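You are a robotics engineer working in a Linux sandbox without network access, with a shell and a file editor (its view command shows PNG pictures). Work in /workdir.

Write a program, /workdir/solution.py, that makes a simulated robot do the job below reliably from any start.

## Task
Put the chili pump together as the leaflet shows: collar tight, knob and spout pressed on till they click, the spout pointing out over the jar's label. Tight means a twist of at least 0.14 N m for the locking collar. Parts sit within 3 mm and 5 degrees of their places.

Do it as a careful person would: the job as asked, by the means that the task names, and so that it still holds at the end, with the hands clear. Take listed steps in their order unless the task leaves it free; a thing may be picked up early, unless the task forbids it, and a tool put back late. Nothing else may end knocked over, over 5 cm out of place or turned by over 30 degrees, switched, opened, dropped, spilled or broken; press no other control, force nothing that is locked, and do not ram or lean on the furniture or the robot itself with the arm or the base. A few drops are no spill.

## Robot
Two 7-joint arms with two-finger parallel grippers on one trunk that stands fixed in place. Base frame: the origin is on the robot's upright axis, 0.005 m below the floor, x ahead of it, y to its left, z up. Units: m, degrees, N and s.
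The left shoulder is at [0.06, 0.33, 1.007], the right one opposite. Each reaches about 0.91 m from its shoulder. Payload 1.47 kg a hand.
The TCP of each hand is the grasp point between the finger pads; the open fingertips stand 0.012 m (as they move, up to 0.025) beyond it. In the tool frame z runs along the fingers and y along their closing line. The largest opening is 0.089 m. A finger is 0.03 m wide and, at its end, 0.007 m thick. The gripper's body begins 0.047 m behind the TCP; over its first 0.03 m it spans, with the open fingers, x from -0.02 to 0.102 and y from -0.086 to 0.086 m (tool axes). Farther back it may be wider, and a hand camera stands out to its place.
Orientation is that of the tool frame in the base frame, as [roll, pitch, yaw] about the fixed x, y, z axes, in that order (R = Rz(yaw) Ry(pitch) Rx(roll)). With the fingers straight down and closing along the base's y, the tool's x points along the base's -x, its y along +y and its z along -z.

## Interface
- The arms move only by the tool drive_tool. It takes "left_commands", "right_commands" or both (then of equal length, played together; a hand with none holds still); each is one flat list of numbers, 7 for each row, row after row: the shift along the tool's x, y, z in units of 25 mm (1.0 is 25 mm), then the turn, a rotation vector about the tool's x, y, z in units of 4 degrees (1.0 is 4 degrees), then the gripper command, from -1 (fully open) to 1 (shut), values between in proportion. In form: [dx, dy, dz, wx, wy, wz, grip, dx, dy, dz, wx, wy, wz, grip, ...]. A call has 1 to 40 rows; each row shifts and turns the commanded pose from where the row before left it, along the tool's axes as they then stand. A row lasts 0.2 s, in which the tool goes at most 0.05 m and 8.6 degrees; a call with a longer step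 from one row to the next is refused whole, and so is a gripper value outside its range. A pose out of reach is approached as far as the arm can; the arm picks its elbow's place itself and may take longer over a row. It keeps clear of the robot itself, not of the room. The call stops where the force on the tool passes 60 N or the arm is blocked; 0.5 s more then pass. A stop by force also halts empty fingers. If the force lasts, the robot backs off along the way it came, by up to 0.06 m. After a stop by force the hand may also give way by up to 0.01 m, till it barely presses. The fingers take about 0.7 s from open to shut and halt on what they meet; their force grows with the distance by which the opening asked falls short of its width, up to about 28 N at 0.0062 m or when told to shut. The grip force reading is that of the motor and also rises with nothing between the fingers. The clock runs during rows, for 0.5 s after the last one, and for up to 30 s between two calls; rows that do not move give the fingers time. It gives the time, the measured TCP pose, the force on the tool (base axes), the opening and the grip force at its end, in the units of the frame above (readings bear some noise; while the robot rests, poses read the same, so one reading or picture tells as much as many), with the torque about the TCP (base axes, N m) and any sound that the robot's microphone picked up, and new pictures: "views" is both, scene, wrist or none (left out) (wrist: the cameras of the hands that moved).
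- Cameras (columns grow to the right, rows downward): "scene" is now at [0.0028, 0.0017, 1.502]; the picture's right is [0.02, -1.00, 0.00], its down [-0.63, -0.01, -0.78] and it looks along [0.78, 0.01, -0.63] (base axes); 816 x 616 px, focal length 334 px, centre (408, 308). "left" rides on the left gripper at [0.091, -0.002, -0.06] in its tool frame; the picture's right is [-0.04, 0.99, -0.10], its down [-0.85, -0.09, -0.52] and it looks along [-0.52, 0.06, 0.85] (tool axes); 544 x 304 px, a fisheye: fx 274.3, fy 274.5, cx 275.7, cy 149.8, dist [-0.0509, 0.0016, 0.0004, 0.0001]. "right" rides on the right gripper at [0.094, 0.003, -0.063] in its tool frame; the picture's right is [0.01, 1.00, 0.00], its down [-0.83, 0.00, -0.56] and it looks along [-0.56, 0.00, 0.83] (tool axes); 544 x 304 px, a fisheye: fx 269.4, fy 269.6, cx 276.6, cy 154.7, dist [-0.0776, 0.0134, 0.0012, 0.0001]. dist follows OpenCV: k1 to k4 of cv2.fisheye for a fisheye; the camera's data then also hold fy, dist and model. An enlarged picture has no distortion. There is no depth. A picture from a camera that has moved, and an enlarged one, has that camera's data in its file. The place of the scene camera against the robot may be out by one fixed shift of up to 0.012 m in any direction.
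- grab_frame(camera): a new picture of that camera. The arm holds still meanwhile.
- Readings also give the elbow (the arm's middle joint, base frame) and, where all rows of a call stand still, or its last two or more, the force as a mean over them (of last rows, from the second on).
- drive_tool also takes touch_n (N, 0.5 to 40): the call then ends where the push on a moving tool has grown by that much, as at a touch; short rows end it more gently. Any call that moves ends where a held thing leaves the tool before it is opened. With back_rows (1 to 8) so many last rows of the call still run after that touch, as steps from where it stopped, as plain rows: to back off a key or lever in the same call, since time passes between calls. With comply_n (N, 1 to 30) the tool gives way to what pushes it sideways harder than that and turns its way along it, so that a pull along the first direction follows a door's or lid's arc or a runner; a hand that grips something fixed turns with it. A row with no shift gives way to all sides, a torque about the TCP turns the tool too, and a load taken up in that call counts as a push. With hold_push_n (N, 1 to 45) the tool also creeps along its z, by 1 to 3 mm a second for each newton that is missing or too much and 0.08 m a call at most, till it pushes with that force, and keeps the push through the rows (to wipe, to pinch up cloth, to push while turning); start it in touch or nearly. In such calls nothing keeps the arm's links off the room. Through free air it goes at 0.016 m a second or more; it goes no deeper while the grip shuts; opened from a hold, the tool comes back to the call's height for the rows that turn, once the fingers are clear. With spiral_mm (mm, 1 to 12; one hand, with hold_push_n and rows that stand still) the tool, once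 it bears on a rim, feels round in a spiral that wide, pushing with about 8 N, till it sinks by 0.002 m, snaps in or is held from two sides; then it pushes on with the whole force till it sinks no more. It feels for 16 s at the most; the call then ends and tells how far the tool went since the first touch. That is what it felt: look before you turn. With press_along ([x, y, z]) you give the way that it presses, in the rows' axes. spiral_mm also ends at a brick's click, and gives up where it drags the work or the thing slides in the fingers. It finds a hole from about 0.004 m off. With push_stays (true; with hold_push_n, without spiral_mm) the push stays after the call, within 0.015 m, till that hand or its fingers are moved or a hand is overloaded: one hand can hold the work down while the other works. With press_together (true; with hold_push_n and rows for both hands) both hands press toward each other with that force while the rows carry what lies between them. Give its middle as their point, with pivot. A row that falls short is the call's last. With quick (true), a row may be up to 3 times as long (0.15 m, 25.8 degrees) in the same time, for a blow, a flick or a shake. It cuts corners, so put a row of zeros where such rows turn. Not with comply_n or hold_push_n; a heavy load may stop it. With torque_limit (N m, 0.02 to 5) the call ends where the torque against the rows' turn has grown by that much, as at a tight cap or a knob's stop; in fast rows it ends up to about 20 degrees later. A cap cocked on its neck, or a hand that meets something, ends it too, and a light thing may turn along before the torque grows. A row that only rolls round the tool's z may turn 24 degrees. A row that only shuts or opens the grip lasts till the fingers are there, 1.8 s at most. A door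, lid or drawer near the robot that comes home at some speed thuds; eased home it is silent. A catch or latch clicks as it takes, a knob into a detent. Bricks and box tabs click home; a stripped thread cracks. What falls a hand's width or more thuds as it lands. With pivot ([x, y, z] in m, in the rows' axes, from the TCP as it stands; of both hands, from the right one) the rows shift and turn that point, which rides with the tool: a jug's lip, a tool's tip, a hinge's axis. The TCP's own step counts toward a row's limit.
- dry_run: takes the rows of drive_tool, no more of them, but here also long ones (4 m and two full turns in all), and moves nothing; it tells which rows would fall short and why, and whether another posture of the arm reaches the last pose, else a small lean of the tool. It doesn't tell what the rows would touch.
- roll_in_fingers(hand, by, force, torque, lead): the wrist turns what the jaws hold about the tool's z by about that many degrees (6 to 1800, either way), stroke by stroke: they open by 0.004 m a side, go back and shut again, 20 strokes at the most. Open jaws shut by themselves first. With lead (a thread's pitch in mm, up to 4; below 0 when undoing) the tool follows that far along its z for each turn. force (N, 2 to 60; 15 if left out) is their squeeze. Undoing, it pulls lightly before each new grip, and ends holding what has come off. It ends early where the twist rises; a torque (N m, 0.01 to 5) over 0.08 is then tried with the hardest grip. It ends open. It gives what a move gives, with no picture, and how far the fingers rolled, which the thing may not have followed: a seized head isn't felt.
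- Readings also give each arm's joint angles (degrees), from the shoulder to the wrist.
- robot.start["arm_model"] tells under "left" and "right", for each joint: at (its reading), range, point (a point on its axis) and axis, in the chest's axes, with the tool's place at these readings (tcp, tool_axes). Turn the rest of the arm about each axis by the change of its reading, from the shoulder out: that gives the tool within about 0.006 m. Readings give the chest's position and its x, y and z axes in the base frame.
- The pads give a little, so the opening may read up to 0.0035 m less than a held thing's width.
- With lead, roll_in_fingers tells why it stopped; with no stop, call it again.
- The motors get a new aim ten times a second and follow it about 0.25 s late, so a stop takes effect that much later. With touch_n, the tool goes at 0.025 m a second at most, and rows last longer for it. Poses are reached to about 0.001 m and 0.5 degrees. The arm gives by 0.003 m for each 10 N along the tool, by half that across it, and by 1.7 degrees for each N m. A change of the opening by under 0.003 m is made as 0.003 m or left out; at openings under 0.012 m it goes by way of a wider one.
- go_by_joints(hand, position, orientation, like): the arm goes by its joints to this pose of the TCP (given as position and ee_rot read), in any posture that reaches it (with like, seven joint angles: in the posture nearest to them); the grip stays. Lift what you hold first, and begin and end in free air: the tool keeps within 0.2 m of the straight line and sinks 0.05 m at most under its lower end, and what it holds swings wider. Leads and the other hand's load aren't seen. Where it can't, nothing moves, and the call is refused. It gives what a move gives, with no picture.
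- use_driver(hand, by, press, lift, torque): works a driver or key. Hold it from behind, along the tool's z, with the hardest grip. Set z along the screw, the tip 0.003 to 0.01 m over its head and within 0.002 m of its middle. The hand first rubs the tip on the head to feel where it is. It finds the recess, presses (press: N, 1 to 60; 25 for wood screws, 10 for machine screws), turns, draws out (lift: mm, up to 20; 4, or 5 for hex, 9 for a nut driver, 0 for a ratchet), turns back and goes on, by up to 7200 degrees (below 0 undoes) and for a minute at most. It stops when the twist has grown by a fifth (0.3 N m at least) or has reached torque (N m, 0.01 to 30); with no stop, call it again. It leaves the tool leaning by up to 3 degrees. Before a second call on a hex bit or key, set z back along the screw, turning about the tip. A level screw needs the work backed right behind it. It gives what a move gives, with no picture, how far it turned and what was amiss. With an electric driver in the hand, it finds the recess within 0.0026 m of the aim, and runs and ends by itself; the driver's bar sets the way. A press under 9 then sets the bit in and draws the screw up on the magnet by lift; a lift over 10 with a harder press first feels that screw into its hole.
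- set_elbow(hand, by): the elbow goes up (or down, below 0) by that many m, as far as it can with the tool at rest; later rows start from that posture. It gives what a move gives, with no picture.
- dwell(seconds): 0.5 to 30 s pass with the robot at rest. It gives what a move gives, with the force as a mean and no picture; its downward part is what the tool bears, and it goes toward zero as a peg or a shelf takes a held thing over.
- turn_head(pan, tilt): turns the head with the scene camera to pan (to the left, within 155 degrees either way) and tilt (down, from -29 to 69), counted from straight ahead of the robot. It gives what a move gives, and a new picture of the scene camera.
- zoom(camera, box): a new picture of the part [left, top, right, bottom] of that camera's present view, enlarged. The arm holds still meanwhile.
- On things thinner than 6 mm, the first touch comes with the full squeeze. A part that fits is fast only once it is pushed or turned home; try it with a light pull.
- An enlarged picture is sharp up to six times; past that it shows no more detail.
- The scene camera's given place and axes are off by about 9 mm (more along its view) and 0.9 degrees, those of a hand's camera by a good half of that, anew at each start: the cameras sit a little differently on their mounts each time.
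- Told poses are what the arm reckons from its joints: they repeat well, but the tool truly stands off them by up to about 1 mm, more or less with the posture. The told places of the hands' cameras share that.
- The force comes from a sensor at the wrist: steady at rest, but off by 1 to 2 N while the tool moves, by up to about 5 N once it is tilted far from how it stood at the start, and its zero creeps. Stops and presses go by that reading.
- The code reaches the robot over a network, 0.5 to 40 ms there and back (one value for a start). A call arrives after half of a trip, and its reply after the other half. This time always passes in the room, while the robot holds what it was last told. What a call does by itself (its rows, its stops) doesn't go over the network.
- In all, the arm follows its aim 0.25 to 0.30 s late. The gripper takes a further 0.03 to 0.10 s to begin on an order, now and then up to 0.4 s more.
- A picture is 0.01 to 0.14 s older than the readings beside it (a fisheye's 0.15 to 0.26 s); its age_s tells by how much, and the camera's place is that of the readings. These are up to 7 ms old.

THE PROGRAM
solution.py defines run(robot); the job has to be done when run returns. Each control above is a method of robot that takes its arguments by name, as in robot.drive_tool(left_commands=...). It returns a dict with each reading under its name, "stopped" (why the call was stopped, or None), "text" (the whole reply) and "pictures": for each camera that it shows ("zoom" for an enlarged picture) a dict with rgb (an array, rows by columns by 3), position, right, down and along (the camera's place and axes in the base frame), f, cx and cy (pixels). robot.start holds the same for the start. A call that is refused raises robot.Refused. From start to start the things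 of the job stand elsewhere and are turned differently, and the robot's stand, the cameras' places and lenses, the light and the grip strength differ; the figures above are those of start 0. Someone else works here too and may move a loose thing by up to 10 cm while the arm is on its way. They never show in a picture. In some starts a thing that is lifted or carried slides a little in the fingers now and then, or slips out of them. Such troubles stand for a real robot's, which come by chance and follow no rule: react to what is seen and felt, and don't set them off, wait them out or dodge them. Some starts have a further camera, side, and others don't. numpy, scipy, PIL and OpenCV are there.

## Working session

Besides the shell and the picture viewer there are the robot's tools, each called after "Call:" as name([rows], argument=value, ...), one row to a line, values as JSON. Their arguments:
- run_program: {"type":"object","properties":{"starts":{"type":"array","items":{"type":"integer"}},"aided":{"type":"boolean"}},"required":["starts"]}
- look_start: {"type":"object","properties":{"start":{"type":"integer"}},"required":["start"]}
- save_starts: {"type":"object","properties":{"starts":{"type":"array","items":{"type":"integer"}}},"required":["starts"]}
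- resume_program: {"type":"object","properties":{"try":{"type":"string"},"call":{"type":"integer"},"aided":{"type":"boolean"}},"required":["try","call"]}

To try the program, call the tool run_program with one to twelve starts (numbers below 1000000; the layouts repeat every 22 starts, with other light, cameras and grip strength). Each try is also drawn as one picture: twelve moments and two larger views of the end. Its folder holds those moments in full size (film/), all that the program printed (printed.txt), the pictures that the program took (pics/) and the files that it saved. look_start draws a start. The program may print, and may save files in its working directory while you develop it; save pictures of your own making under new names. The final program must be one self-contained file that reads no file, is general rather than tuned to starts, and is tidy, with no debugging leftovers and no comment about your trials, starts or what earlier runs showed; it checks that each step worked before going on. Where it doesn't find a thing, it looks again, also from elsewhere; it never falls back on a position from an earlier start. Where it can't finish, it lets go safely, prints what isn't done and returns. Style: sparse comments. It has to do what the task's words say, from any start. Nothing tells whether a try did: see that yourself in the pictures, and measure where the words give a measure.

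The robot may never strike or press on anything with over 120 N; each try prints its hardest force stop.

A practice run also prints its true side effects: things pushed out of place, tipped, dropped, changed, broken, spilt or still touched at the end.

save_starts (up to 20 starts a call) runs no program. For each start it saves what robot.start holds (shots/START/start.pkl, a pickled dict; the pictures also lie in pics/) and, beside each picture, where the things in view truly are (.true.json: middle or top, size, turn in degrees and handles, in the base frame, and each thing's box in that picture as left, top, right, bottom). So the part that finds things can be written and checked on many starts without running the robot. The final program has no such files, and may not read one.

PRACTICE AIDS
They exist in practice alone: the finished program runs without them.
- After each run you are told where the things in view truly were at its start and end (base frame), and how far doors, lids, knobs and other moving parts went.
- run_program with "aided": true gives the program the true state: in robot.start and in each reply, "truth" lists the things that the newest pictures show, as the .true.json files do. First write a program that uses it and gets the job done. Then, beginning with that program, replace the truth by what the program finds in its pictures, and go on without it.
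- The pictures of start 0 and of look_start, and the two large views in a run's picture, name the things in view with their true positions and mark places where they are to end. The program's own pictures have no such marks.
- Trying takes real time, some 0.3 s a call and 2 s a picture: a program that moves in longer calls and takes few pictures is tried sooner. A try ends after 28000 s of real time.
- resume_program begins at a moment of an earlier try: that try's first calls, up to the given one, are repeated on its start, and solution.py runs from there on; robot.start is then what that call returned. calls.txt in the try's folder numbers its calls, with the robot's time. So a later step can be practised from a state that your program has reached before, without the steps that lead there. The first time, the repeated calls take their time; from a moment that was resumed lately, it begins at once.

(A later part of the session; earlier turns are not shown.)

```bash
cd /workdir; cat src/a_geom.py src/b_shapes.py
```

```text
"""Assembles the chili pump: body, plunger, collar, knob and spout, in the leaflet's order.

Parts are found by matching their outlines in the pictures, and every move is checked
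against a model of the arms and of what was seen. Units: metres, degrees, newtons.
"""
import contextlib
import copy
import functools
import itertools

import cv2
import numpy as np
from scipy.linalg import block_diag
from scipy.spatial import ConvexHull
from scipy.spatial.transform import Rotation

UP = np.array([0.0, 0.0, 1.0])


# ---------------------------------------------------------------- poses

def pose(rot=None, at=(0, 0, 0)):
    T = np.eye(4)
    T[:3, 3] = at
    if rot is not None:
        T[:3, :3] = rot
    return T


def shift(x=0.0, y=0.0, z=0.0):
    return pose(at=(x, y, z))


def turn(axis, degrees):
    c, s = np.cos(np.radians(degrees)), np.sin(np.radians(degrees))
    i, j = {'x': (1, 2), 'y': (2, 0), 'z': (0, 1)}[axis]
    T = np.eye(4)
    T[i, i], T[i, j], T[j, i], T[j, j] = c, -s, s, c
    return T


def spins(degrees):
    return np.array([turn('z', a) for a in degrees])


def inv(T):
    return np.linalg.inv(T)


def apply(T, points):
    """The points as placed by one pose, or by each of many."""
    return np.asarray(points) @ np.swapaxes(T[..., :3, :3], -1, -2) + (T[:3, 3] if T.ndim == 2 else T[..., None, :3, 3])


def norm(v):
    return np.sqrt(np.sum(np.square(v), axis=-1))


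def unit(v):
    return np.asarray(v) / (norm(v)[..., None] + 1e-12)


def wrap(degrees):
    return (degrees + 180) % 360 - 180


def heading(v):
    return np.degrees(np.arctan2(v[1], v[0]))


def angle(a, b):
    return np.degrees(np.arccos(np.clip(np.sum(unit(a) * unit(b), axis=-1), -1, 1)))


def rotation(vector):
    return Rotation.from_rotvec(vector).as_matrix()


def rotvec(R):
    return Rotation.from_matrix(R).as_rotvec()


def swing(a, b):
    """The shortest rotation vector that takes direction a to direction b."""
    return unit(np.cross(a, b)) * np.radians(angle(a, b))


def nudged(T, step):
    return pose(rotation(step[3:]) @ T[:3, :3], T[:3, 3] + step[:3])


def offset(T, origin):
    return np.r_[T[:3, 3] - origin[:3, 3], rotvec(T[:3, :3] @ origin[:3, :3].T)]


def levelled(T):
    return pose(rotation(swing(T[:3, 2], UP)) @ T[:3, :3], T[:3, 3])


# ---------------------------------------------------------------- shapes

class Shape:
    """Boxes and cylinders, with sample points of the edges that a camera can see on them."""

    def __init__(self, spacing):
        self.spacing = spacing
        self.frames = np.zeros((0, 4, 4))
        self.halves = np.zeros((0, 3))
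        self.round = np.zeros(0, bool)
        self.edges = np.zeros((0, 7))  # point, direction, signed radius of a limb about it

    def solid(self, T, half, is_round=False):
        self.frames = np.concatenate([self.frames, [inv(T)]])
        self.halves = np.vstack([self.halves, half])
        self.round = np.append(self.round, is_round)
        return self

    def line(self, a, b, radius=0.0):
        a, b = np.array(a, float), np.array(b, float)
        n = max(1, round(norm(b - a) / self.spacing))
        rows = [[*(a + (b - a) * (i + 0.5) / n), *unit(b - a), radius] for i in range(n)]
        self.edges = np.vstack([self.edges, rows])
        return self

    def ring(self, radius, z, x=0.0, y=0.0):
        turns = np.linspace(0, 2 * np.pi, max(12, round(2 * np.pi * radius / self.spacing)), endpoint=False)
        rows = [[x + radius * c, y + radius * s, z, -s, c, 0, 0] for c, s in zip(np.cos(turns), np.sin(turns))]
        self.edges = np.vstack([self.edges, rows])
        return self

    def rectangle(self, half_x, half_y, z, y=0.0, corner=0.003):
        for s in (-1, 1):
            self.line((s * half_x, y - half_y + corner, z), (s * half_x, y + half_y - corner, z))
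            self.line((corner - half_x, y + s * half_y, z), (half_x - corner, y + s * half_y, z))
        return self

    def block(self, xs, ys, zs):
        ends = np.array([xs, ys, zs], float)
        return self.solid(shift(*ends.mean(1)), np.ptp(ends, axis=1) / 2)

    def rod(self, a, b, radius, outline=True):
        a, b = np.array(a, float), np.array(b, float)
        self.solid(pose(rotation(swing(UP, b - a)), (a + b) / 2), [radius, radius, norm(b - a) / 2], True)
        return self.line(a, b, radius).line(a, b, -radius) if outline else self

    def drum(self, radius, low, high, x=0.0, y=0.0):
        return self.rod((x, y, low), (x, y, high), radius).ring(radius, low, x, y).ring(radius, high, x, y)

    def joined(self, other, T):
        both = copy.copy(self)
        both.frames = np.concatenate([self.frames, other.frames @ inv(T)])
        both.halves, both.round = np.vstack([self.halves, other.halves]), np.append(self.round, other.round)
        edges = np.c_[apply(T, other.edges[:, :3]), other.edges[:, 3:6] @ T[:3, :3].T, other.edges[:, 6]]
        both.edges = np.vstack([self.edges, edges])
        return both

    def local(self, points):
        return points @ self.frames[:, :3, :3].transpose(0, 2, 1) + self.frames[:, None, :3, 3]

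    def distance(self, points):
        """Signed distance of points, given in the shape's frame."""
        p = np.abs(self.local(points))
        p[self.round, :, 0] = np.hypot(p[self.round, :, 0], p[self.round, :, 1])
        p[self.round, :, 1] = -1
        p -= self.halves[:, None]
        return (norm(np.maximum(p, 0)) + np.minimum(p.max(-1), 0)).min(0)

    def hides(self, points, eye, grow):
        p = self.local(points)
        d = self.local(eye[None]) - p
        d[np.abs(d) < 1e-9] = 1e-9
        half = np.maximum(self.halves + grow, 1e-4)[:, None]
        near, far = (-np.sign(d) * half - p) / d, (np.sign(d) * half - p) / d
        flat_p, flat_d = p[self.round, :, :2], d[self.round, :, :2]
        a, b = (flat_d ** 2).sum(-1), (flat_p * flat_d).sum(-1)
        root = np.sqrt(np.maximum(b * b - a * ((flat_p ** 2).sum(-1) - half[self.round, :, 0] ** 2), 0))
        near[self.round, :, :2] = ((-b - root) / a)[..., None]
        far[self.round, :, :2] = ((-b + root) / a)[..., None]
        return (np.minimum(far.min(-1), 1) > np.maximum(near.max(-1), 0)).any(0)

    def outline(self, eye):
        """Edge points as seen from the eye; those of round limbs move to the silhouette."""
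        points, along, radius = self.edges[:, :3], self.edges[:, 3:6], self.edges[:, 6:]
        toward = eye - points
        toward -= along * (toward * along).sum(1, keepdims=True)
        sine = np.minimum(np.abs(radius) / (norm(toward)[:, None] + 1e-9), 1)
        toward = unit(toward)
        return points + np.abs(radius) * sine * toward + radius * np.sqrt(1 - sine ** 2) * np.cross(along, toward)

    def skin(self, spacing):
        """Points all over the surface."""
        found = []
        for frame, half, is_round in zip(self.frames, self.halves, self.round):
            xs, ys, zs = (np.linspace(-h, h, int(np.ceil(2 * h / spacing)) + 1) for h in half)
            if is_round:
                turns = np.linspace(0, 2 * np.pi, max(8, int(2 * np.pi * half[0] / spacing)), endpoint=False)
                p = [(half[0] * np.cos(a), half[0] * np.sin(a), z) for a in turns for z in zs]
                p = np.array(p + [(0, 0, -half[2]), (0, 0, half[2])])
            else:
                p = np.array(list(itertools.product(xs, ys, zs)))
                p = p[(np.abs(p) > half - 1e-9).any(1)]
            found.append(apply(inv(frame), p))
        found = np.vstack(found)
        return found[self.distance(found) > -0.001]

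    def hull(self):
        return self.skin(1)

    def middle(self):
        return (self.hull.min(0) + self.hull.max(0)) / 2

    def radius(self):
        return norm(self.hull - self.middle).max()

    def points(self):
        return self.skin(0.003 + self.radius / 8)


class Thing:
    """A shape at a pose, with how far that pose may be off (x, y, z, then degrees about them)."""

    def __init__(self, name, shape, T, doubt=(0.01, 0.01, 0.01, 10, 10, 10)):
        self.name, self.shape, self.pose, self.doubt = name, shape, T, doubt
        self.doubt_axes = np.eye(3)

    @property
    def at(self):
        return self.pose[:3, 3]

    @property
    def middle(self):
        return self.point(self.shape.middle)

    def point(self, local):
        return apply(self.pose, local)

    def stiffness(self):
        axes = np.kron(np.eye(2), self.doubt_axes) / (np.r_[self.doubt[:3], np.radians(self.doubt[3:])] + 1e-6)
        return axes @ axes.T

    def distance(self, points):
        return self.shape.distance(apply(inv(self.pose), points))

    def hides(self, points, eye, grow):
        back = inv(self.pose)
        hidden = norm(np.cross(unit(points - eye), self.middle - eye)) < 1.1 * self.shape.radius
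        if hidden.any():
            hidden[hidden] = self.shape.hides(apply(back, points[hidden]), apply(back, eye), grow)
        return hidden


# Each part's frame has z up as assembled. The label, the nipple and the spout lie toward -y.
JAR_HEIGHT = 0.125
LIP, PLATE_UNDER, PLATE_TOP, BARREL_TOP = 0.103, 0.109, 0.112, 0.162
BARREL_Y, NIPPLE_Y = 0.025, -0.035
NIPPLE_FOOT, NIPPLE_TOP = 0.117, 0.130
BOARD_HALF, BOARD_TOP = (0.125, 0.09), 0.010
BOARD_PEGS = ((0.0175, 0.028, 0.020, 0.045), (0.0058, 0.026, 0.095, 0.050), (0.005, 0.034, 0.095, -0.015))
ORDER = ('body', 'plunger', 'collar', 'knob', 'spout')
ROUND = ('plunger', 'collar', 'knob')
ON_ITS_SIDE = [turn('y', 99), turn('y', -99)]  # how the spout lies
# The body's place is given against the jar, the others' against the body.
SEATS = {'body': shift(z=JAR_HEIGHT - PLATE_UNDER), 'plunger': shift(0, BARREL_Y, PLATE_TOP),
         'collar': shift(0, BARREL_Y, 0.149), 'knob': shift(0, BARREL_Y, 0.200), 'spout': shift(0, NIPPLE_Y, NIPPLE_FOOT)}
# How far above its place a part begins to enter.
ENTRY = {'body': PLATE_UNDER, 'plunger': 0.050, 'collar': 0.063, 'knob': 0.012, 'spout': 0.013}
SPOUT_PATH = np.array([(0, y, z) for y, z in [
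    (0, 24), (0, 44.3), (-1.1, 49.3), (-4.1, 53.3), (-8.5, 55.8), (-13.5, 56.2),
    (-53.4, 51.1), (-57.1, 50), (-60.1, 47.9), (-62.4, 45), (-63.7, 41.5), (-66, 30)]]) / 1000


def jar_shape():
    shape = Shape(0.003).block((-0.048, 0.048), (-0.068, 0.068), (0, 0.003))
    shape.rectangle(0.0498, 0.0698, 0.1245, corner=0.006).rectangle(0.0479, 0.0679, 0.1245, corner=0.006)
    shape.rectangle(0.05, 0.07, 0.0005, corner=0.006)
    for s in (-1, 1):
        shape.block((s * 0.0498, s * 0.0479), (-0.067, 0.067), (0, 0.1245))
        shape.block((-0.047, 0.047), (s * 0.0698, s * 0.0679), (0, 0.1245))
        for t in (-1, 1):
            shape.rod((s * 0.045, t * 0.065, 0.003), (s * 0.045, t * 0.065, 0.122), 0.005)
    return shape


def body_shape():
    shape = Shape(0.004).block((-0.0277, 0.0277), (-0.0517, 0.0477), (0, 0.0137))
    shape.rectangle(0.0277, 0.0497, 0.0005, -0.002).rectangle(0.0277, 0.0497, 0.0137, -0.002)
    shape.rod((0, BARREL_Y, 0.014), (0, BARREL_Y, LIP), 0.016).rod((0, NIPPLE_Y, 0.014), (0, NIPPLE_Y, LIP), 0.007)
    shape.block((-0.046, 0.046), (-0.066, 0.066), (LIP, PLATE_UNDER))
    shape.block((-0.0517, 0.0517), (-0.0717, 0.0717), (PLATE_UNDER + 0.0003, PLATE_TOP - 0.0003))
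    shape.rectangle(0.0517, 0.0717, PLATE_UNDER + 0.0003).rectangle(0.0517, 0.0717, PLATE_TOP - 0.0003)
    shape.spacing = 0.002
    shape.drum(0.016, PLATE_TOP, BARREL_TOP, 0, BARREL_Y).ring(0.0128, BARREL_TOP, 0, BARREL_Y)
    shape.spacing = 0.0015
    shape.drum(0.011, PLATE_TOP, NIPPLE_FOOT, 0, NIPPLE_Y)
    shape.rod((0, NIPPLE_Y, NIPPLE_FOOT), (0, NIPPLE_Y, NIPPLE_TOP - 0.001), 0.006)
    return shape.ring(0.006, NIPPLE_FOOT, 0, NIPPLE_Y).ring(0.0057, NIPPLE_TOP, 0, NIPPLE_Y)


def plunger_shape():
    shape = Shape(0.002).drum(0.012, 0.0005, 0.010).drum(0.012, 0.042, 0.045)
    shape.rod((0, 0, 0.010), (0, 0, 0.042), 0.0085, False)
    return shape.rod((0, 0, 0.045), (0, 0, 0.099), 0.004).ring(0.0036, 0.0996)


def collar_shape():
    return Shape(0.002).drum(0.022, 0, 0.019).ring(0.0046, 0.019).ring(0.017, 0)


def knob_shape():
    return Shape(0.002).drum(0.018, 0, 0.0175).rod((0, 0, 0.0175), (0, 0, 0.022), 0.011, False).ring(0.005, 0)


def spout_shape():
    shape = Shape(0.002).drum(0.011, 0, 0.020).ring(0.0077, 0).rod((0, 0, 0.02), (0, 0, 0.024), 0.006, False)
    for a, b in zip(SPOUT_PATH, SPOUT_PATH[1:]):
        shape.rod(a, b, 0.00495)
    return shape


def board_shape():
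    shape = Shape(0.006).block((-0.1245, 0.1245), (-0.0895, 0.0895), (0, BOARD_TOP - 0.0003))
    shape.rectangle(0.1245, 0.0895, BOARD_TOP - 0.001, corner=0.006).rectangle(0.1245, 0.0895, 0, corner=0.006)
    shape.spacing = 0.003
    for radius, top, x, y in BOARD_PEGS:
        shape.drum(radius, BOARD_TOP, top, x, y)
    return shape


def leaflet_shape():
    shape = Shape(0.008).block((-0.21, 0.21), (0.002, 0.19), (0, 0.002))
    sheet = shift(z=0.002) @ turn('x', 60)
    shape.solid(sheet @ shift(0, 0.151, -0.002), (0.21, 0.151, 0.002))
    for x, top in ((-0.21, 0.302), (-0.105, 0.27), (0, 0.27), (0.105, 0.27), (0.21, 0.302)):
        shape.line(*apply(sheet, [(x, 0, 0), (x, top, 0)]))
    for y in (0, 0.302):
        shape.line(*apply(sheet, [(-0.21, y, 0), (0.21, y, 0)]))
    return shape.line((0.21, 0, 0.002), (0.21, 0.19, 0.002)).line((-0.21, 0.19, 0.002), (0.21, 0.19, 0.002))


def fingertip(width):
    """How far the fingertips stand beyond the TCP: they swing on links as they close."""
    return np.sqrt(0.055 ** 2 - (width / 2 - 0.009) ** 2) - 0.030


def finger_outline(width):
    shape, tip = Shape(0.0011), fingertip(width)
    for s in (-1, 1):
        pad, plate, back = s * width / 2, s * (width / 2 + 0.00691), s * (width / 2 + 0.01391)
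        shape.block((-0.014, 0.015), (pad + s * 0.0003, plate), (tip - 0.044, tip - 0.0015))
        shape.line((-0.01434, pad, tip - 0.036), (-0.01434, pad, tip - 0.006))
        shape.line((-0.011, pad, tip - 0.00036), (0.011, pad, tip - 0.00036))
        shape.line((0.01607, plate, tip - 0.014), (0.01607, plate, tip - 0.004))
        shape.line((0.015, pad + s * 0.0025, tip - 0.0003), (0.015, pad + s * 0.006, tip - 0.0003))
        shape.line((0.008, back, tip - 0.028), (0.008, back, tip - 0.012))
        shape.line((0.007, pad + s * 0.010, tip - 0.0092), (0.007, pad + s * 0.0135, tip - 0.0092))
    return shape


SHAPES = {'jar': jar_shape(), 'body': body_shape(), 'plunger': plunger_shape(), 'collar': collar_shape(),
          'knob': knob_shape(), 'spout': spout_shape(), 'board': board_shape(), 'leaflet': leaflet_shape()}
SHAPES['pump'] = SHAPES['jar'].joined(SHAPES['body'], SEATS['body'])
```

```bash
cd /workdir; cat src/e_arm.py src/f_world.py
```

```text
# ---------------------------------------------------------------- arms

OPEN = 0.089
DOWN = turn('x', 180)


class Gripper:
    """The gripper at one opening. Its housing is to keep more distance from things than its fingers."""

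    def __init__(self, width):
        self.shape, half, tip = Shape(1), width / 2, fingertip(width)
        for s in (-1, 1):
            self.shape.block((-0.015, 0.015), (s * half, s * (half + 0.007)), (tip - 0.045, tip))
            self.shape.block((-0.009, 0.009), (s * half, s * (half + 0.014)), (tip - 0.045, tip - 0.009))
        fingers = self.shape.skin(0.0076)
        for s in (-1, 1):
            self.shape.block((-0.017, 0.017), (s * (half + 0.004), s * (half + 0.028)), (-0.05, tip - 0.042))
        self.shape.block((-0.012, 0.012), (-half - 0.042, half + 0.042), (-0.085, -0.045))
        self.shape.block((-0.024, 0.024), (-0.055, 0.055), (-0.08, -0.047))
        self.shape.block((-0.06, 0.038), (-0.052, 0.052), (-0.15, -0.078))
        self.shape.rod((0, 0, -0.15), (0, 0, -0.29), 0.046, False)
        self.screen = copy.copy(self.shape)
        self.shape.block((0.078, 0.114), (-0.022, 0.022), (-0.088, -0.048))
        self.shape.rod((0.095, 0, -0.085), (0.04, 0, -0.135), 0.015, False)
        housing = self.shape.skin(0.022)
        self.points = np.vstack([fingers, housing[housing[:, 2] < tip - 0.0455]])
        self.corners = self.shape.skin(0.15)


@functools.lru_cache(None)
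def gripper(millimetres):
    return Gripper(millimetres / 1000)


class Arm:
    """What an arm can reach with its elbow up, reckoned from the robot's own model of it."""

    def __init__(self, name, start):
        model = start['arm_model'][name]
        chest = pose(np.transpose(start['chest axes']), start['chest position'])
        points, axes = np.array(model['point']), np.array(model['axis'])
        along = unit(model['tcp'] - points[6])
        self.name, self.shoulder = name, apply(chest, points[1])
        self.upper, self.fore = norm(points[3] - points[1]), norm(points[4] - points[3])
        self.length, self.crank = (model['tcp'] - points[4]) @ along, norm(np.cross(points[6] - points[4], along))
        self.kink = np.arcsin(norm(np.cross(axes[4], unit(points[4] - points[3]))))
        self.roll_sign = np.sign(axes[6] @ along)
        side = np.sign(self.shoulder[1])
        self.rest = shift(*self.shoulder + (0.28, 0, 0.14)) @ turn('z', side * 140) @ DOWN

    def posture(self, tools):
        """For tool poses: elbow, wrist, stretch (1 is straight), and the last three joints' angles."""
        along = tools[..., :3, 2]
        hub = tools[..., :3, 3] - self.length * along - self.shoulder
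        forearm = unit(hub) - 0.4 * UP
        for _ in range(4):
            outward = unit(forearm - along * (forearm * along).sum(-1, keepdims=True))
            wrist = hub - self.crank * outward
            span, line, level = norm(wrist)[..., None], unit(wrist), unit(np.cross(UP, wrist))
            rise = np.cross(line, level)
            part = np.clip((span ** 2 + self.upper ** 2 - self.fore ** 2) / (2 * span), -self.upper, self.upper)
            height = np.sqrt(self.upper ** 2 - part ** 2)
            dip = np.arctan2(height, span - part) + self.kink
            forearm = line * np.cos(dip) - rise * np.sin(dip)
        roll = np.degrees(np.arctan2(-(tools[..., :3, 1] * outward).sum(-1), (tools[..., :3, 0] * outward).sum(-1)))
        return (self.shoulder + line * part + rise * height, self.shoulder + wrist, span[..., 0] / (self.upper + self.fore),
                angle(np.cross(forearm, along), level), angle(forearm, along), roll)

    def strain(self, tools, slack=0):
        """A cost for each tool pose, infinite where it is out of reach. Slack (0 to 1) uses up the margins."""
        _, _, stretch, twist, bend, roll = self.posture(tools)
        cost = ((np.maximum(stretch - 0.92, 0) / 0.07) ** 2 + (twist / 150) ** 2 + (np.maximum(35 - bend, 0) / 25) ** 2
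                + (roll / 190) ** 4 + (angle(tools[..., :3, 2], -UP) / 55) ** 2)
        fine = ((0.45 < stretch) & (stretch < 0.982 + 0.012 * slack) & (twist < 140 + 15 * slack)
                & (bend > 12 - 5 * slack) & (bend < 135 + 10 * slack) & (np.abs(roll) < 157 + 11 * slack))
        return np.where(fine, cost, np.inf)

    def links(self, tool, elbow):
        wrist = self.posture(tool)[1]
        shape = Shape(1).rod(self.shoulder, elbow, 0.07, False).rod(elbow, wrist + 0.06 * unit(wrist - elbow), 0.07, False)
        return Thing(self.name + ' arm', shape, np.eye(4))


# ---------------------------------------------------------------- what is where

class Trouble(Exception):
    pass


def make(name, T):
    return Thing(name, SHAPES[name], T)


def inside(outline, points):
    """How far points lie inside a convex outline, seen from above."""
    return -(points[..., :2] @ outline[:, :2].T + outline[:, 2]).max(-1)


class World:
    def __init__(self):
        self.things = {}
        self.fitted = []  # the parts that sit in their places
        self.table = self.room = None

    @property
    def level(self):
        return self.things['board'].at[2]

    def set_table(self, corners, own_space):
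        """The hands stay over the table, or in the robot's own space."""
        self.table, self.room = ConvexHull(corners).equations, ConvexHull(corners + own_space).equations

    def besides(self, *names):
        return [thing for thing in self.things.values() if thing.name not in names]

    def seat(self, name):
        return self.things['jar' if name == 'body' else 'body'].pose @ SEATS[name]

    def reseat(self):
        for name in self.fitted[1:]:
            self.things[name] = make(name, self.seat(name))

    def misfit(self, name):
        """How the part stands against its place: sideways, too high, tilted, turned."""
        T = inv(self.seat(name)) @ self.things[name].pose
        probe = UP * (PLATE_UNDER if name == 'body' else 0.005)
        away = apply(T, probe) - probe
        return norm(away[:2]), away[2], angle(T[:3, 2], UP), 0 if name in ROUND else heading(T[:3, 0])

    def entered(self, name):
        sideways, high, tilt, yaw = self.misfit(name)
        if name == 'body':
            return sideways < 0.02 and -0.006 < high < 0.03 and abs(yaw) < 30
        return sideways < 0.006 and -0.006 < high < ENTRY[name] - 0.003 and tilt < 20

    def rise(self, name):
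        """How far above its place a part has to be brought before it is lowered."""
        return self.misfit(name)[1] + 0.004 if self.entered(name) else ENTRY[name] + 0.016

    def clearance(self, points, things):
        flat = points.reshape(-1, 3)
        free = np.full(len(flat), 0.05)
        if self.room is not None:
            free = np.minimum.reduce([free, flat[:, 2] - self.level, inside(self.room, flat) + 0.03])
        for thing in things:
            near = norm(flat - thing.middle) < thing.shape.radius + 0.05
            free[near] = np.minimum(free[near], thing.distance(flat[near]))
        return free.reshape(points.shape[:-1])

    def hand_clearance(self, tools, points, things):
        margin = np.clip((-points[:, 2] - 0.02) / 6, 0, 0.015)
        return (self.clearance(apply(tools, points), things) - margin).min(-1)

    def ground(self, centre, radius, step):
        """A grid of spots on the table and on the board."""
        ticks = np.arange(-radius, radius, step)
        spots = np.stack(np.meshgrid(centre[0] + ticks, centre[1] + ticks, [self.level]), -1).reshape(-1, 3)
        spots = spots[inside(self.table, spots) > -0.02]
        spots[:, 2] += BOARD_TOP * (self.past_board(spots) < 0)
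        return spots

    def rest_on_table(self, name):
        """A part that lies on the table or the board tells their height better than a look from afar."""
        part, board = self.things[name], self.things['board']
        points = part.point(part.shape.points)
        high = (points[:, 2] - self.level - BOARD_TOP * (self.past_board(points) < -0.004)).min()
        if abs(high) < 0.007:
            board.pose = shift(z=high) @ board.pose

    def past_board(self, spots):
        return (np.abs(apply(inv(self.things['board'].pose), spots)[:, :2]) - BOARD_HALF).max(1)

    def free_spots(self, name):
        """Flat spots with room for a part, and how much room is to spare at each."""
        footprint = {'body': 0.06, 'spout': 0.052}.get(name, 0.024)
        spots = self.ground(self.things['board'].at, 0.5, 0.015)
        room = np.minimum(inside(self.table, spots) - 0.03, 3 * (np.abs(self.past_board(spots)) - footprint) + footprint)
        for thing, height in itertools.product(self.besides(name, 'board'), (0.01, 0.11)):
            room = np.minimum(room, thing.distance(spots + height * UP) - 0.035 * (name == 'body'))
        for radius, _, x, y in BOARD_PEGS:
            room = np.minimum(room, norm(spots - self.things['board'].point((x, y, BOARD_TOP))) - radius)
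        room -= footprint
        return spots[room > 0.015], room[room > 0.015]
```

```bash
cd /workdir; cat src/g_plan.py src/h_rig.py
```

```text
# ---------------------------------------------------------------- choosing grasps and ways

SPARE = 0.012  # the fingers open this much wider than a part
STANDOFF, LIFT = 0.06, 0.035


class Grasps:
    """Tool poses in a part's frame, with the width that each grips and a cost."""

    def __init__(self, rows):
        self.poses, self.widths, self.costs = (np.array(column) for column in zip(*rows))

    def cheapest(self, cost, count):
        kept = np.argsort(cost)[:max(1, min(count, np.isfinite(cost).sum()))]
        return Grasps(zip(self.poses[kept], self.widths[kept], self.costs[kept]))

    def free(self):
        return Grasps(zip(self.poses, self.widths, 0 * self.costs))


def pinches(handle, width, half_length, depths, azimuths, extra=lambda azimuth: 0):
    """The ways to pinch a cylinder that lies along the handle's z."""
    line = np.outer(np.linspace(-half_length, half_length, 15), UP)
    for tilt, aside, depth in itertools.product(range(-140, 141, 10), (-0.008, -0.004, 0, 0.004, 0.008), depths):
        pad = turn('y', tilt) @ DOWN @ shift(aside, 0, depth)
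        x, _, z = apply(inv(pad), line).T
        covered = np.mean((np.abs(x) < 0.0135) & (z < -0.001) & (z > -0.04))
        cost = 3 * (1 - covered) ** 2 + 15 * abs(aside) + 0.3 * (1 - depth / max(depths))
        for azimuth in azimuths:
            yield handle @ turn('z', azimuth) @ pad @ shift(z=-fingertip(width)), width, cost + extra(azimuth)


def opened(width):
    return gripper(round((width + SPARE) * 1000))


@functools.lru_cache(None)
def grasps_of(name):
    shallow = (0.003, 0.0055, 0.008)
    if name == 'body':  # it swings in the fingers unless they close along its long side
        rows = pinches(shift(0, BARREL_Y, 0.143), 0.032, 0.019, (0.012, 0.02), range(0, 360, 20),
                       lambda azimuth: 7 * abs(np.sin(np.radians(azimuth))))
    elif name == 'spout':
        tube = pose(rotation(swing(UP, SPOUT_PATH[6] - SPOUT_PATH[5])), SPOUT_PATH[5:7].mean(0))
        rows = [*pinches(shift(z=0.012), 0.022, 0.008, (0.001, *shallow), np.add.outer((0, 180), (-30, -15, 0, 15, 30, 90)).ravel()),
                *pinches(tube, 0.010, 0.012, (0.003,), (0, 180), lambda azimuth: 3)]
    else:
        height, width, half_length, depths = {'plunger': (0.088, 0.008, 0.012, (0.004, 0.008, 0.014)),
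                                              'collar': (0.011, 0.044, 0.008, shallow),
                                              'knob': (0.011, 0.036, 0.007, shallow)}[name]
        rows = pinches(shift(z=height), width, half_length, depths, [0])
    return Grasps([row for row in rows if SHAPES[name].distance(apply(row[0], opened(row[1]).points)).min() > 0.003])


def twins(name, T):
    """The poses that look the same as this one."""
    if name not in ROUND:
        return T[None]
    start = heading(T[2]) if abs(T[2, 2]) < 0.9 else 0
    return T @ spins(start + np.arange(0, 360, 15))


class Options:
    """Tool poses and costs: a row for each pose of a part, a column for each grasp. The costs are hopeful till checked."""

    def __init__(self, tools, cost, widths):
        self.tools, self.cost, self.widths = tools, cost, widths
        self.checked = np.zeros(cost.shape, bool)

    def joined(self, other):
        return Options(np.vstack([self.tools, other.tools]), np.vstack([self.cost, other.cost]), self.widths)


class Choice:
    def __init__(self, cost=np.inf, arm=None, tools=(), width=None):
        self.cost, self.arm, self.tools, self.width = cost, arm, tools, width


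def best_of(choices, complaint):
    best = min(choices, key=lambda choice: choice.cost)
    if not best.arm:
        raise Trouble(complaint)
    return best


class Planner:
    def __init__(self, world, arms):
        self.world, self.arms = world, arms

    def options(self, arm, name, poses, grasps, rise=LIFT, extra=0, slack=0):
        """Grasps of a part in several poses, with room to rise from there. Slack uses up the margins."""
        tools = poses[:, None] @ grasps.poses
        cost = np.where(tools[..., 2, 2] < -0.25 + 0.15 * slack, grasps.costs + np.reshape(extra, (-1, 1)), np.inf)
        for move, ease, weight in ((lambda T: T, 0, 0.6), (lambda T: shift(z=rise) @ T, 0.2, 0.4), (backed, 0.4, 0.01)):
            left = np.isfinite(cost)
            cost[left] += weight * arm.strain(move(tools[left]), ease + 0.5 * slack)
        for width in np.unique(grasps.widths):
            left = np.isfinite(cost) & (grasps.widths == width)
            free = self.world.hand_clearance(closing(tools[left], width), opened(width).corners, self.world.besides(name))
            cost[left] += np.where(free > 0.001 - 0.004 * slack, np.maximum(1 - free / 0.004, 0) ** 2, np.inf)
        return Options(tools, cost, grasps.widths)

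    def tightness(self, name, tool, width, slack=0):
        """A cost for how close the opened hand comes to things on its way in."""
        way = np.array([backed(tool, distance) for distance in (0, 0.012, 0.03, STANDOFF)])
        free = self.world.hand_clearance(way, opened(width).points, self.world.besides(name))
        if free.min() < 0.001 - 0.004 * slack:
            return np.inf
        return 1.5 * max(1 - free[1:].min() / 0.01, 0) ** 2 + 2 * max(1 - free[0] / 0.0025, 0)

    def choose(self, arm, name, *stages, slack=0):
        """The grasp that is cheapest over all the stages, with its tool pose in each. Only the leaders are checked."""
        for _ in range(300):
            totals = sum(stage.cost.min(0) for stage in stages)
            leaders = [column for column in np.argsort(totals)[:6] if np.isfinite(totals[column])]
            cells = [(stage, (stage.cost[:, column].argmin(), column)) for column in leaders for stage in stages]
            if not leaders:
                break
            if all(stage.checked[cell] for stage, cell in cells[:len(stages)]):
                tools = [stage.tools[cell] for stage, cell in cells[:len(stages)]]
                return Choice(totals[leaders[0]], arm, tools, stages[0].widths[leaders[0]])
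            for stage, cell in cells:
                if not stage.checked[cell]:
                    stage.cost[cell] += self.tightness(name, stage.tools[cell], stage.widths[cell[1]], slack)
                    stage.checked[cell] = True
        return Choice()

    def at_pump(self, arm, name, grasps, slack=0):
        """The ways to set a part on the pump. The spout can be turned afterwards."""
        poses, extra = twins(name, self.world.seat(name)), 0
        if name == 'spout':
            yaws = np.arange(-105, 106, 15)
            poses, extra = poses @ spins(yaws), 0.8 * (yaws != 0) + np.abs(yaws) / 90
        return self.options(arm, name, poses, grasps, self.world.rise(name), extra, slack)

    def stopovers(self, name):
        """Poses on the table from which some hand can take the part to the pump, and what that costs."""
        spots, room = self.world.free_spots(name)
        grasps, part = grasps_of(name), self.world.things[name]
        distances = np.array([norm((spots - arm.shoulder)[:, :2]) for arm in self.arms])
        crowding = 3 * np.maximum(0.045 - room, 0) + np.maximum(0.12 - inside(self.world.table, spots), 0)
        wish, chosen = 0.6 * distances.max(0) + 0.4 * distances.min(0) + crowding, []
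        while len(chosen) < 8 and np.isfinite(wish).any():
            chosen.append(wish.argmin())
            wish[norm(spots - spots[chosen[-1]]) < 0.07] = np.inf
        pump_costs = {arm: self.at_pump(arm, name, grasps).cost.min(0) for arm in self.arms}
        stops = []
        for tilt in rests(name, True) + [turn('y', 90)] * (name in ROUND and bool(part.pose[2, 2] < 0.5)):
            lying, rolls = resting(SHAPES[name], tilt), name in ROUND and tilt[2, 2] < 0.5
            blocked = [apply(twins(name, lying) @ grasp, opened(width).corners)[..., 2].min(1).max() < 0.001
                       for grasp, width in zip(grasps.poses, grasps.widths)]
            holds = {arm: grasps.cheapest(np.where(blocked, np.inf, cost), 250) for arm, cost in pump_costs.items()}
            ends = {arm: self.at_pump(arm, name, holds[arm].free()) for arm in self.arms}
            for k, spin in itertools.product(chosen, spins(range(0, 360, 15 if rolls or name not in ROUND else 360))):
                poses, onward = twins(name, shift(*spots[k]) @ spin @ lying), np.inf
                for arm in self.arms:
                    picks = self.options(arm, name, poses, holds[arm])
                    onward = min(onward, self.choose(arm, name, picks, ends[arm]).cost)
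                stops += [(T, onward + 1.5 + 3 * rolls + 10 * crowding[k]) for T in poses if np.isfinite(onward)]
        return np.reshape([T for T, _ in stops], (-1, 4, 4)), np.array([cost for _, cost in stops])

    def route(self, name, holds, picks, slack=0):
        """The best way to the pump with one of these grasps or, if that is awkward, to a stopover."""
        ends = {arm: self.at_pump(arm, name, grasps, slack) for arm, grasps in holds.items()}
        choices = [self.choose(arm, name, *picks[arm], ends[arm], slack=slack) for arm in holds]
        if min(choice.cost for choice in choices) > (9 if name == 'spout' else 4) + 4 * slack:
            poses, costs = self.stopovers(name)
            for arm, grasps in holds.items():
                stops = ends[arm].joined(self.options(arm, name, poses, grasps, LIFT, costs, slack))
                choices.append(self.choose(arm, name, *picks[arm], stops, slack=slack))
        return best_of(choices, f'no hand can bring the {name} to the pump')

    def pick(self, name):
        """How to take a part so that it can be brought on its way."""
        self.world.rest_on_table(name)
        part, grasps, holds, picks = self.world.things[name], grasps_of(name), {}, {}
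        for arm in self.arms:
            cost = self.options(arm, name, twins(name, part.pose), grasps).cost.min(0)
            if name == 'body':
                cost += arm.strain(lifted(part) @ grasps.poses)
            kept = grasps.cheapest(cost, 600)
            holds[arm], picks[arm] = kept.free(), [self.options(arm, name, twins(name, part.pose), kept)]
        return self.route(name, holds, picks)

    def place(self, load):
        """The tool pose at which to set the held part down, and whether that is on the pump."""
        tool, = self.route(load.name, {load.arm: Grasps([(load.grasp, load.width, 0)])}, {load.arm: []}, 1).tools
        return tool, norm((tool @ inv(load.grasp) - self.world.seat(load.name))[:3, 3]) < 0.001

    def lay_aside(self, load):
        """The tool pose at which to lay the held part on a free spot nearby."""
        spots, _ = self.world.free_spots(load.name)
        spots = spots[np.argsort(norm(spots - self.world.things[load.name].at))[:60:6]]
        poses = np.array([shift(*spot) @ resting(SHAPES[load.name], spin @ tilt)
                          for spot in spots for tilt in rests(load.name, True) for spin in spins(range(0, 360, 20))])
        options = self.options(load.arm, load.name, poses, Grasps([(load.grasp, load.width, 0)]), slack=1)
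        return best_of([self.choose(load.arm, load.name, options, slack=1)], f'there is no room for the {load.name}').tools[0]

    def way(self, arm, start, roll, goal, points, things, upright):
        """Tool poses from start to goal that keep the points, which ride with the tool, clear of things."""
        a, b = coordinates(start, upright), coordinates(goal, upright)
        b[6] = a[6] + wrap(b[6] - a[6])
        ends = self.world.hand_clearance(np.array([start, goal]), points, things)
        routes = []
        for lap, lift, pull, lean in itertools.product((0, -360 * np.sign(b[6] - a[6])),
                                                       (0, 0.04, 0.08, 0.13, 0.2, 0.28), (0, 0.06, 0.13, 0.22), (1, 0)):
            keys = np.array([a, a, b, b])
            keys[2:, 6] += lap
            keys[1:3, :2] -= pull * unit(keys[1:3, :2] - arm.shoulder[:2]) * (norm(keys[1:3, None, :2] - arm.shoulder[:2]) > 0.4)
            keys[1:3, 2] = np.maximum(keys[1:3, 2], keys[:, 2].min() + lift)
            keys[1:3, 3:6] *= lean
            routes.append((norm(np.diff(keys[:, :3], axis=0)).sum() + 2 * pull + abs(lap) / 1000 + 0.2 * (1 - lean), keys))
        for _, keys in sorted(routes, key=lambda route: route[0]):
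            tools = traced(keys, upright)
            fine = np.isfinite(arm.strain(tools, 1))
            first = fine.argmax()
            if first < 25 and fine[first:].all() and arm.posture(tools[first])[5] * roll > -120 ** 2:
                some = tools[::3]
                near_ends = [end + 0.15 * norm(some[:, :3, 3] - T[:3, 3]) for end, T in zip(ends, (start, goal))]
                wanted = np.minimum(np.minimum(*near_ends), 0.025) - 0.003
                if all((self.world.hand_clearance(some[k::4], points, things) > wanted[k::4]).all() for k in range(4)):
                    return tools
        raise Trouble('there is no clear way')



def backed(tools, distance=STANDOFF):
    return tools @ shift(z=-distance)


def closing(tools, width):
    """Where the opened hand would reach as far as the fingertips do once they are closed on the part."""
    return tools @ shift(z=fingertip(width) - fingertip(width + SPARE))


def lifted(part):
    """The part's pose when just picked up. The body is also stood upright, about its lowest point."""
    if part.name != 'body':
        return shift(z=LIFT) @ part.pose
    points = part.point(part.shape.points)
    low = points[points[:, 2] < points[:, 2].min() + 0.004].mean(0)
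    T = shift(*low) @ pose(rotation(swing(part.pose[:3, 2], UP))) @ shift(*-low) @ part.pose
    return shift(z=LIFT + points[:, 2].min() - apply(T, part.shape.points)[:, 2].min()) @ T


def coordinates(tool, upright):
    """Place, lean and spin of a tool pose; upright is the tool's turn when there is neither lean nor spin."""
    R = tool[:3, :3] @ upright[:3, :3].T
    lean = swing(UP, R[:, 2])
    return np.r_[tool[:3, 3], lean, heading(rotation(-lean) @ R[:, 0])]


def traced(keys, upright):
    """Tool poses along the key coordinates, about 5 mm or 1.5 degrees apart."""
    rows = [keys[0]]
    for a, b in zip(keys, keys[1:]):
        change = b - a
        steps = max(norm(change[:3]) / 0.005, (np.degrees(norm(change[3:6])) + abs(change[6])) / 1.5)
        rows += list(np.linspace(a, b, int(np.ceil(steps)) + 1)[1:])
    return np.array([pose(rotation(row[3:6]) @ (turn('z', row[6]) @ upright)[:3, :3], row[:3]) for row in rows])


# ---------------------------------------------------------------- talking to the robot

def camera_pose(picture):
    left, _, right = np.linalg.svd(np.transpose([picture['right'], picture['down'], picture['along']]))
    return pose(left @ right, picture['position'])


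def straight(start, goal, length=0.005, degrees=2):
    change = offset(goal, start)
    steps = int(max(norm(change[:3]) / length, np.degrees(norm(change[3:])) / degrees)) + 1
    return [nudged(start, change * k / steps) for k in range(steps + 1)]


class Rig:
    def __init__(self, robot):
        self.robot, self.state = robot, dict(robot.start)
        self.arms = [Arm(name, robot.start) for name in ('left', 'right')]
        self.grips = {arm: -1.0 for arm in self.arms}
        self.lenses = {name: robot.start['pictures'][name] for name in ('scene', 'left', 'right')}
        self.mounts = {arm.name: inv(self.tool(arm)) @ camera_pose(self.lenses[arm.name]) for arm in self.arms}
        self.corrections = {name: np.eye(4) for name in self.lenses}
        self.clicks = 0

    def call(self, control, **arguments):
        try:
            reply = getattr(self.robot, control)(**arguments)
        except self.robot.Refused as refusal:
            raise Trouble(f'{control} was refused: {refusal}')
        self.state.update(reply)
        self.clicks += 'click' in reply['text']
        return reply

    def reading(self, arm, what):
        return np.array(self.state[f'{arm.name}_{what}'])

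    def tool(self, arm):
        return pose(Rotation.from_euler('xyz', self.reading(arm, 'ee_rot'), degrees=True).as_matrix(),
                    self.reading(arm, 'position'))

    def width(self, arm):
        return float(self.reading(arm, 'gripper_width'))

    def roll(self, arm):
        return arm.roll_sign * self.reading(arm, 'joint angles')[6]

    def gripper(self, arm):
        return gripper(round(self.width(arm) * 1000))

    def links(self, arm):
        return arm.links(self.tool(arm), self.reading(arm, 'elbow'))

    def rows(self, arm, steps, **options):
        """Plays steps (shift, then rotation vector, in the tool's axes); tells why it stopped, if it did."""
        rows = [[*step[:3] / 0.025, *np.degrees(step[3:]) / 4, self.grips[arm]] for step in steps]
        for first in range(0, len(rows), 40):
            commands = {f'{arm.name}_commands': np.ravel(rows[first:first + 40]).tolist()}
            stopped = self.call('drive_tool', **commands, **options)['stopped']
            if stopped:
                return stopped

    def drive(self, arm, tools, **options):
        steps = [offset(inv(a) @ b, np.eye(4)) for a, b in zip(tools, tools[1:])]
        return self.rows(arm, [*steps, np.zeros(6)], **options)

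    def move(self, arm, goal):
        stopped = self.drive(arm, straight(self.tool(arm), goal, 0.012, 5))
        if stopped or norm(self.tool(arm)[:3, 3] - goal[:3, 3]) > 0.006:
            raise Trouble(stopped or 'the hand fell short')

    def creep(self, arm, goal, force):
        """Goes slowly toward the goal till something resists with that force; tells the distance left."""
        left = np.inf
        for _ in range(6):
            stopped = self.drive(arm, straight(self.tool(arm), goal, 0.003), touch_n=force)
            before, left = left, norm(self.tool(arm)[:3, 3] - goal[:3, 3])
            if not stopped or before - left < 0.001:
                break
        return left

    def downward(self, arm):
        return -self.tool(arm)[2, :3]

    def grip(self, arm, width):
        self.grips[arm] = float(np.clip(1 - 2 * width / OPEN, -1, 1))
        self.rows(arm, np.zeros((2, 6)))

    def turn_head(self, point):
        toward = point - self.lenses['scene']['position']
        reply = self.call('turn_head', pan=float(heading(toward)), tilt=float(min(angle(toward, UP) - 90, 69)))
        self.lenses['scene'] = reply['pictures']['scene']

    def camera(self, name):
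        for arm in self.arms:
            if arm.name == name:
                return self.tool(arm) @ self.mounts[name] @ self.corrections[name]
        return camera_pose(self.lenses[name]) @ self.corrections[name]

    def view(self, name, picture):
        camera = Thing(name, None, camera_pose(picture) @ self.corrections[name], (0.0002,) * 3 + (0.12,) * 3)
        view = View(picture, camera)
        for arm in self.arms:
            view.screens += [Thing('gripper', self.gripper(arm).screen, self.tool(arm)), self.links(arm)]
        return view

    def overview(self):
        return self.view('scene', self.call('grab_frame', camera='scene')['pictures']['scene'])

    def zoom(self, name, point, radius):
        """An enlarged view around a point, or None if that camera does not face it."""
        lens, local = self.lenses[name], apply(inv(self.camera(name)), point)
        if local[2] < 0.02:
            return None
        size = np.array(lens['rgb'].shape[1::-1])
        half = max(radius / local[2], 50 / lens['f']) * (np.ones(2) if 'dist' in lens else size / size[1])
        flat = local[:2] / local[2] + half * np.array([(0, 0), (-1, -1), (1, -1), (1, 1), (-1, 1)])
        if 'dist' in lens:
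            flat = cv2.fisheye.distortPoints(flat[None], np.eye(3), np.array(lens['dist'], float))[0]
        middle, *corners = flat * [lens['f'], lens.get('fy', lens['f'])] + [lens['cx'], lens['cy']]
        low, high = np.sort(corners, axis=0)[1:3]
        span = np.minimum(high - low, size)
        if (np.abs(middle - size / 2) > size / 2 + span / 4).any():
            return None
        low = np.clip(low, 0, size - span)
        return self.view(name, self.call('zoom', camera=name, box=np.r_[low, low + span].round(1).tolist())['pictures']['zoom'])

    def shoot(self, point, radius):
        return [view for view in (self.zoom(name, point, radius) for name in self.lenses) if view]
```

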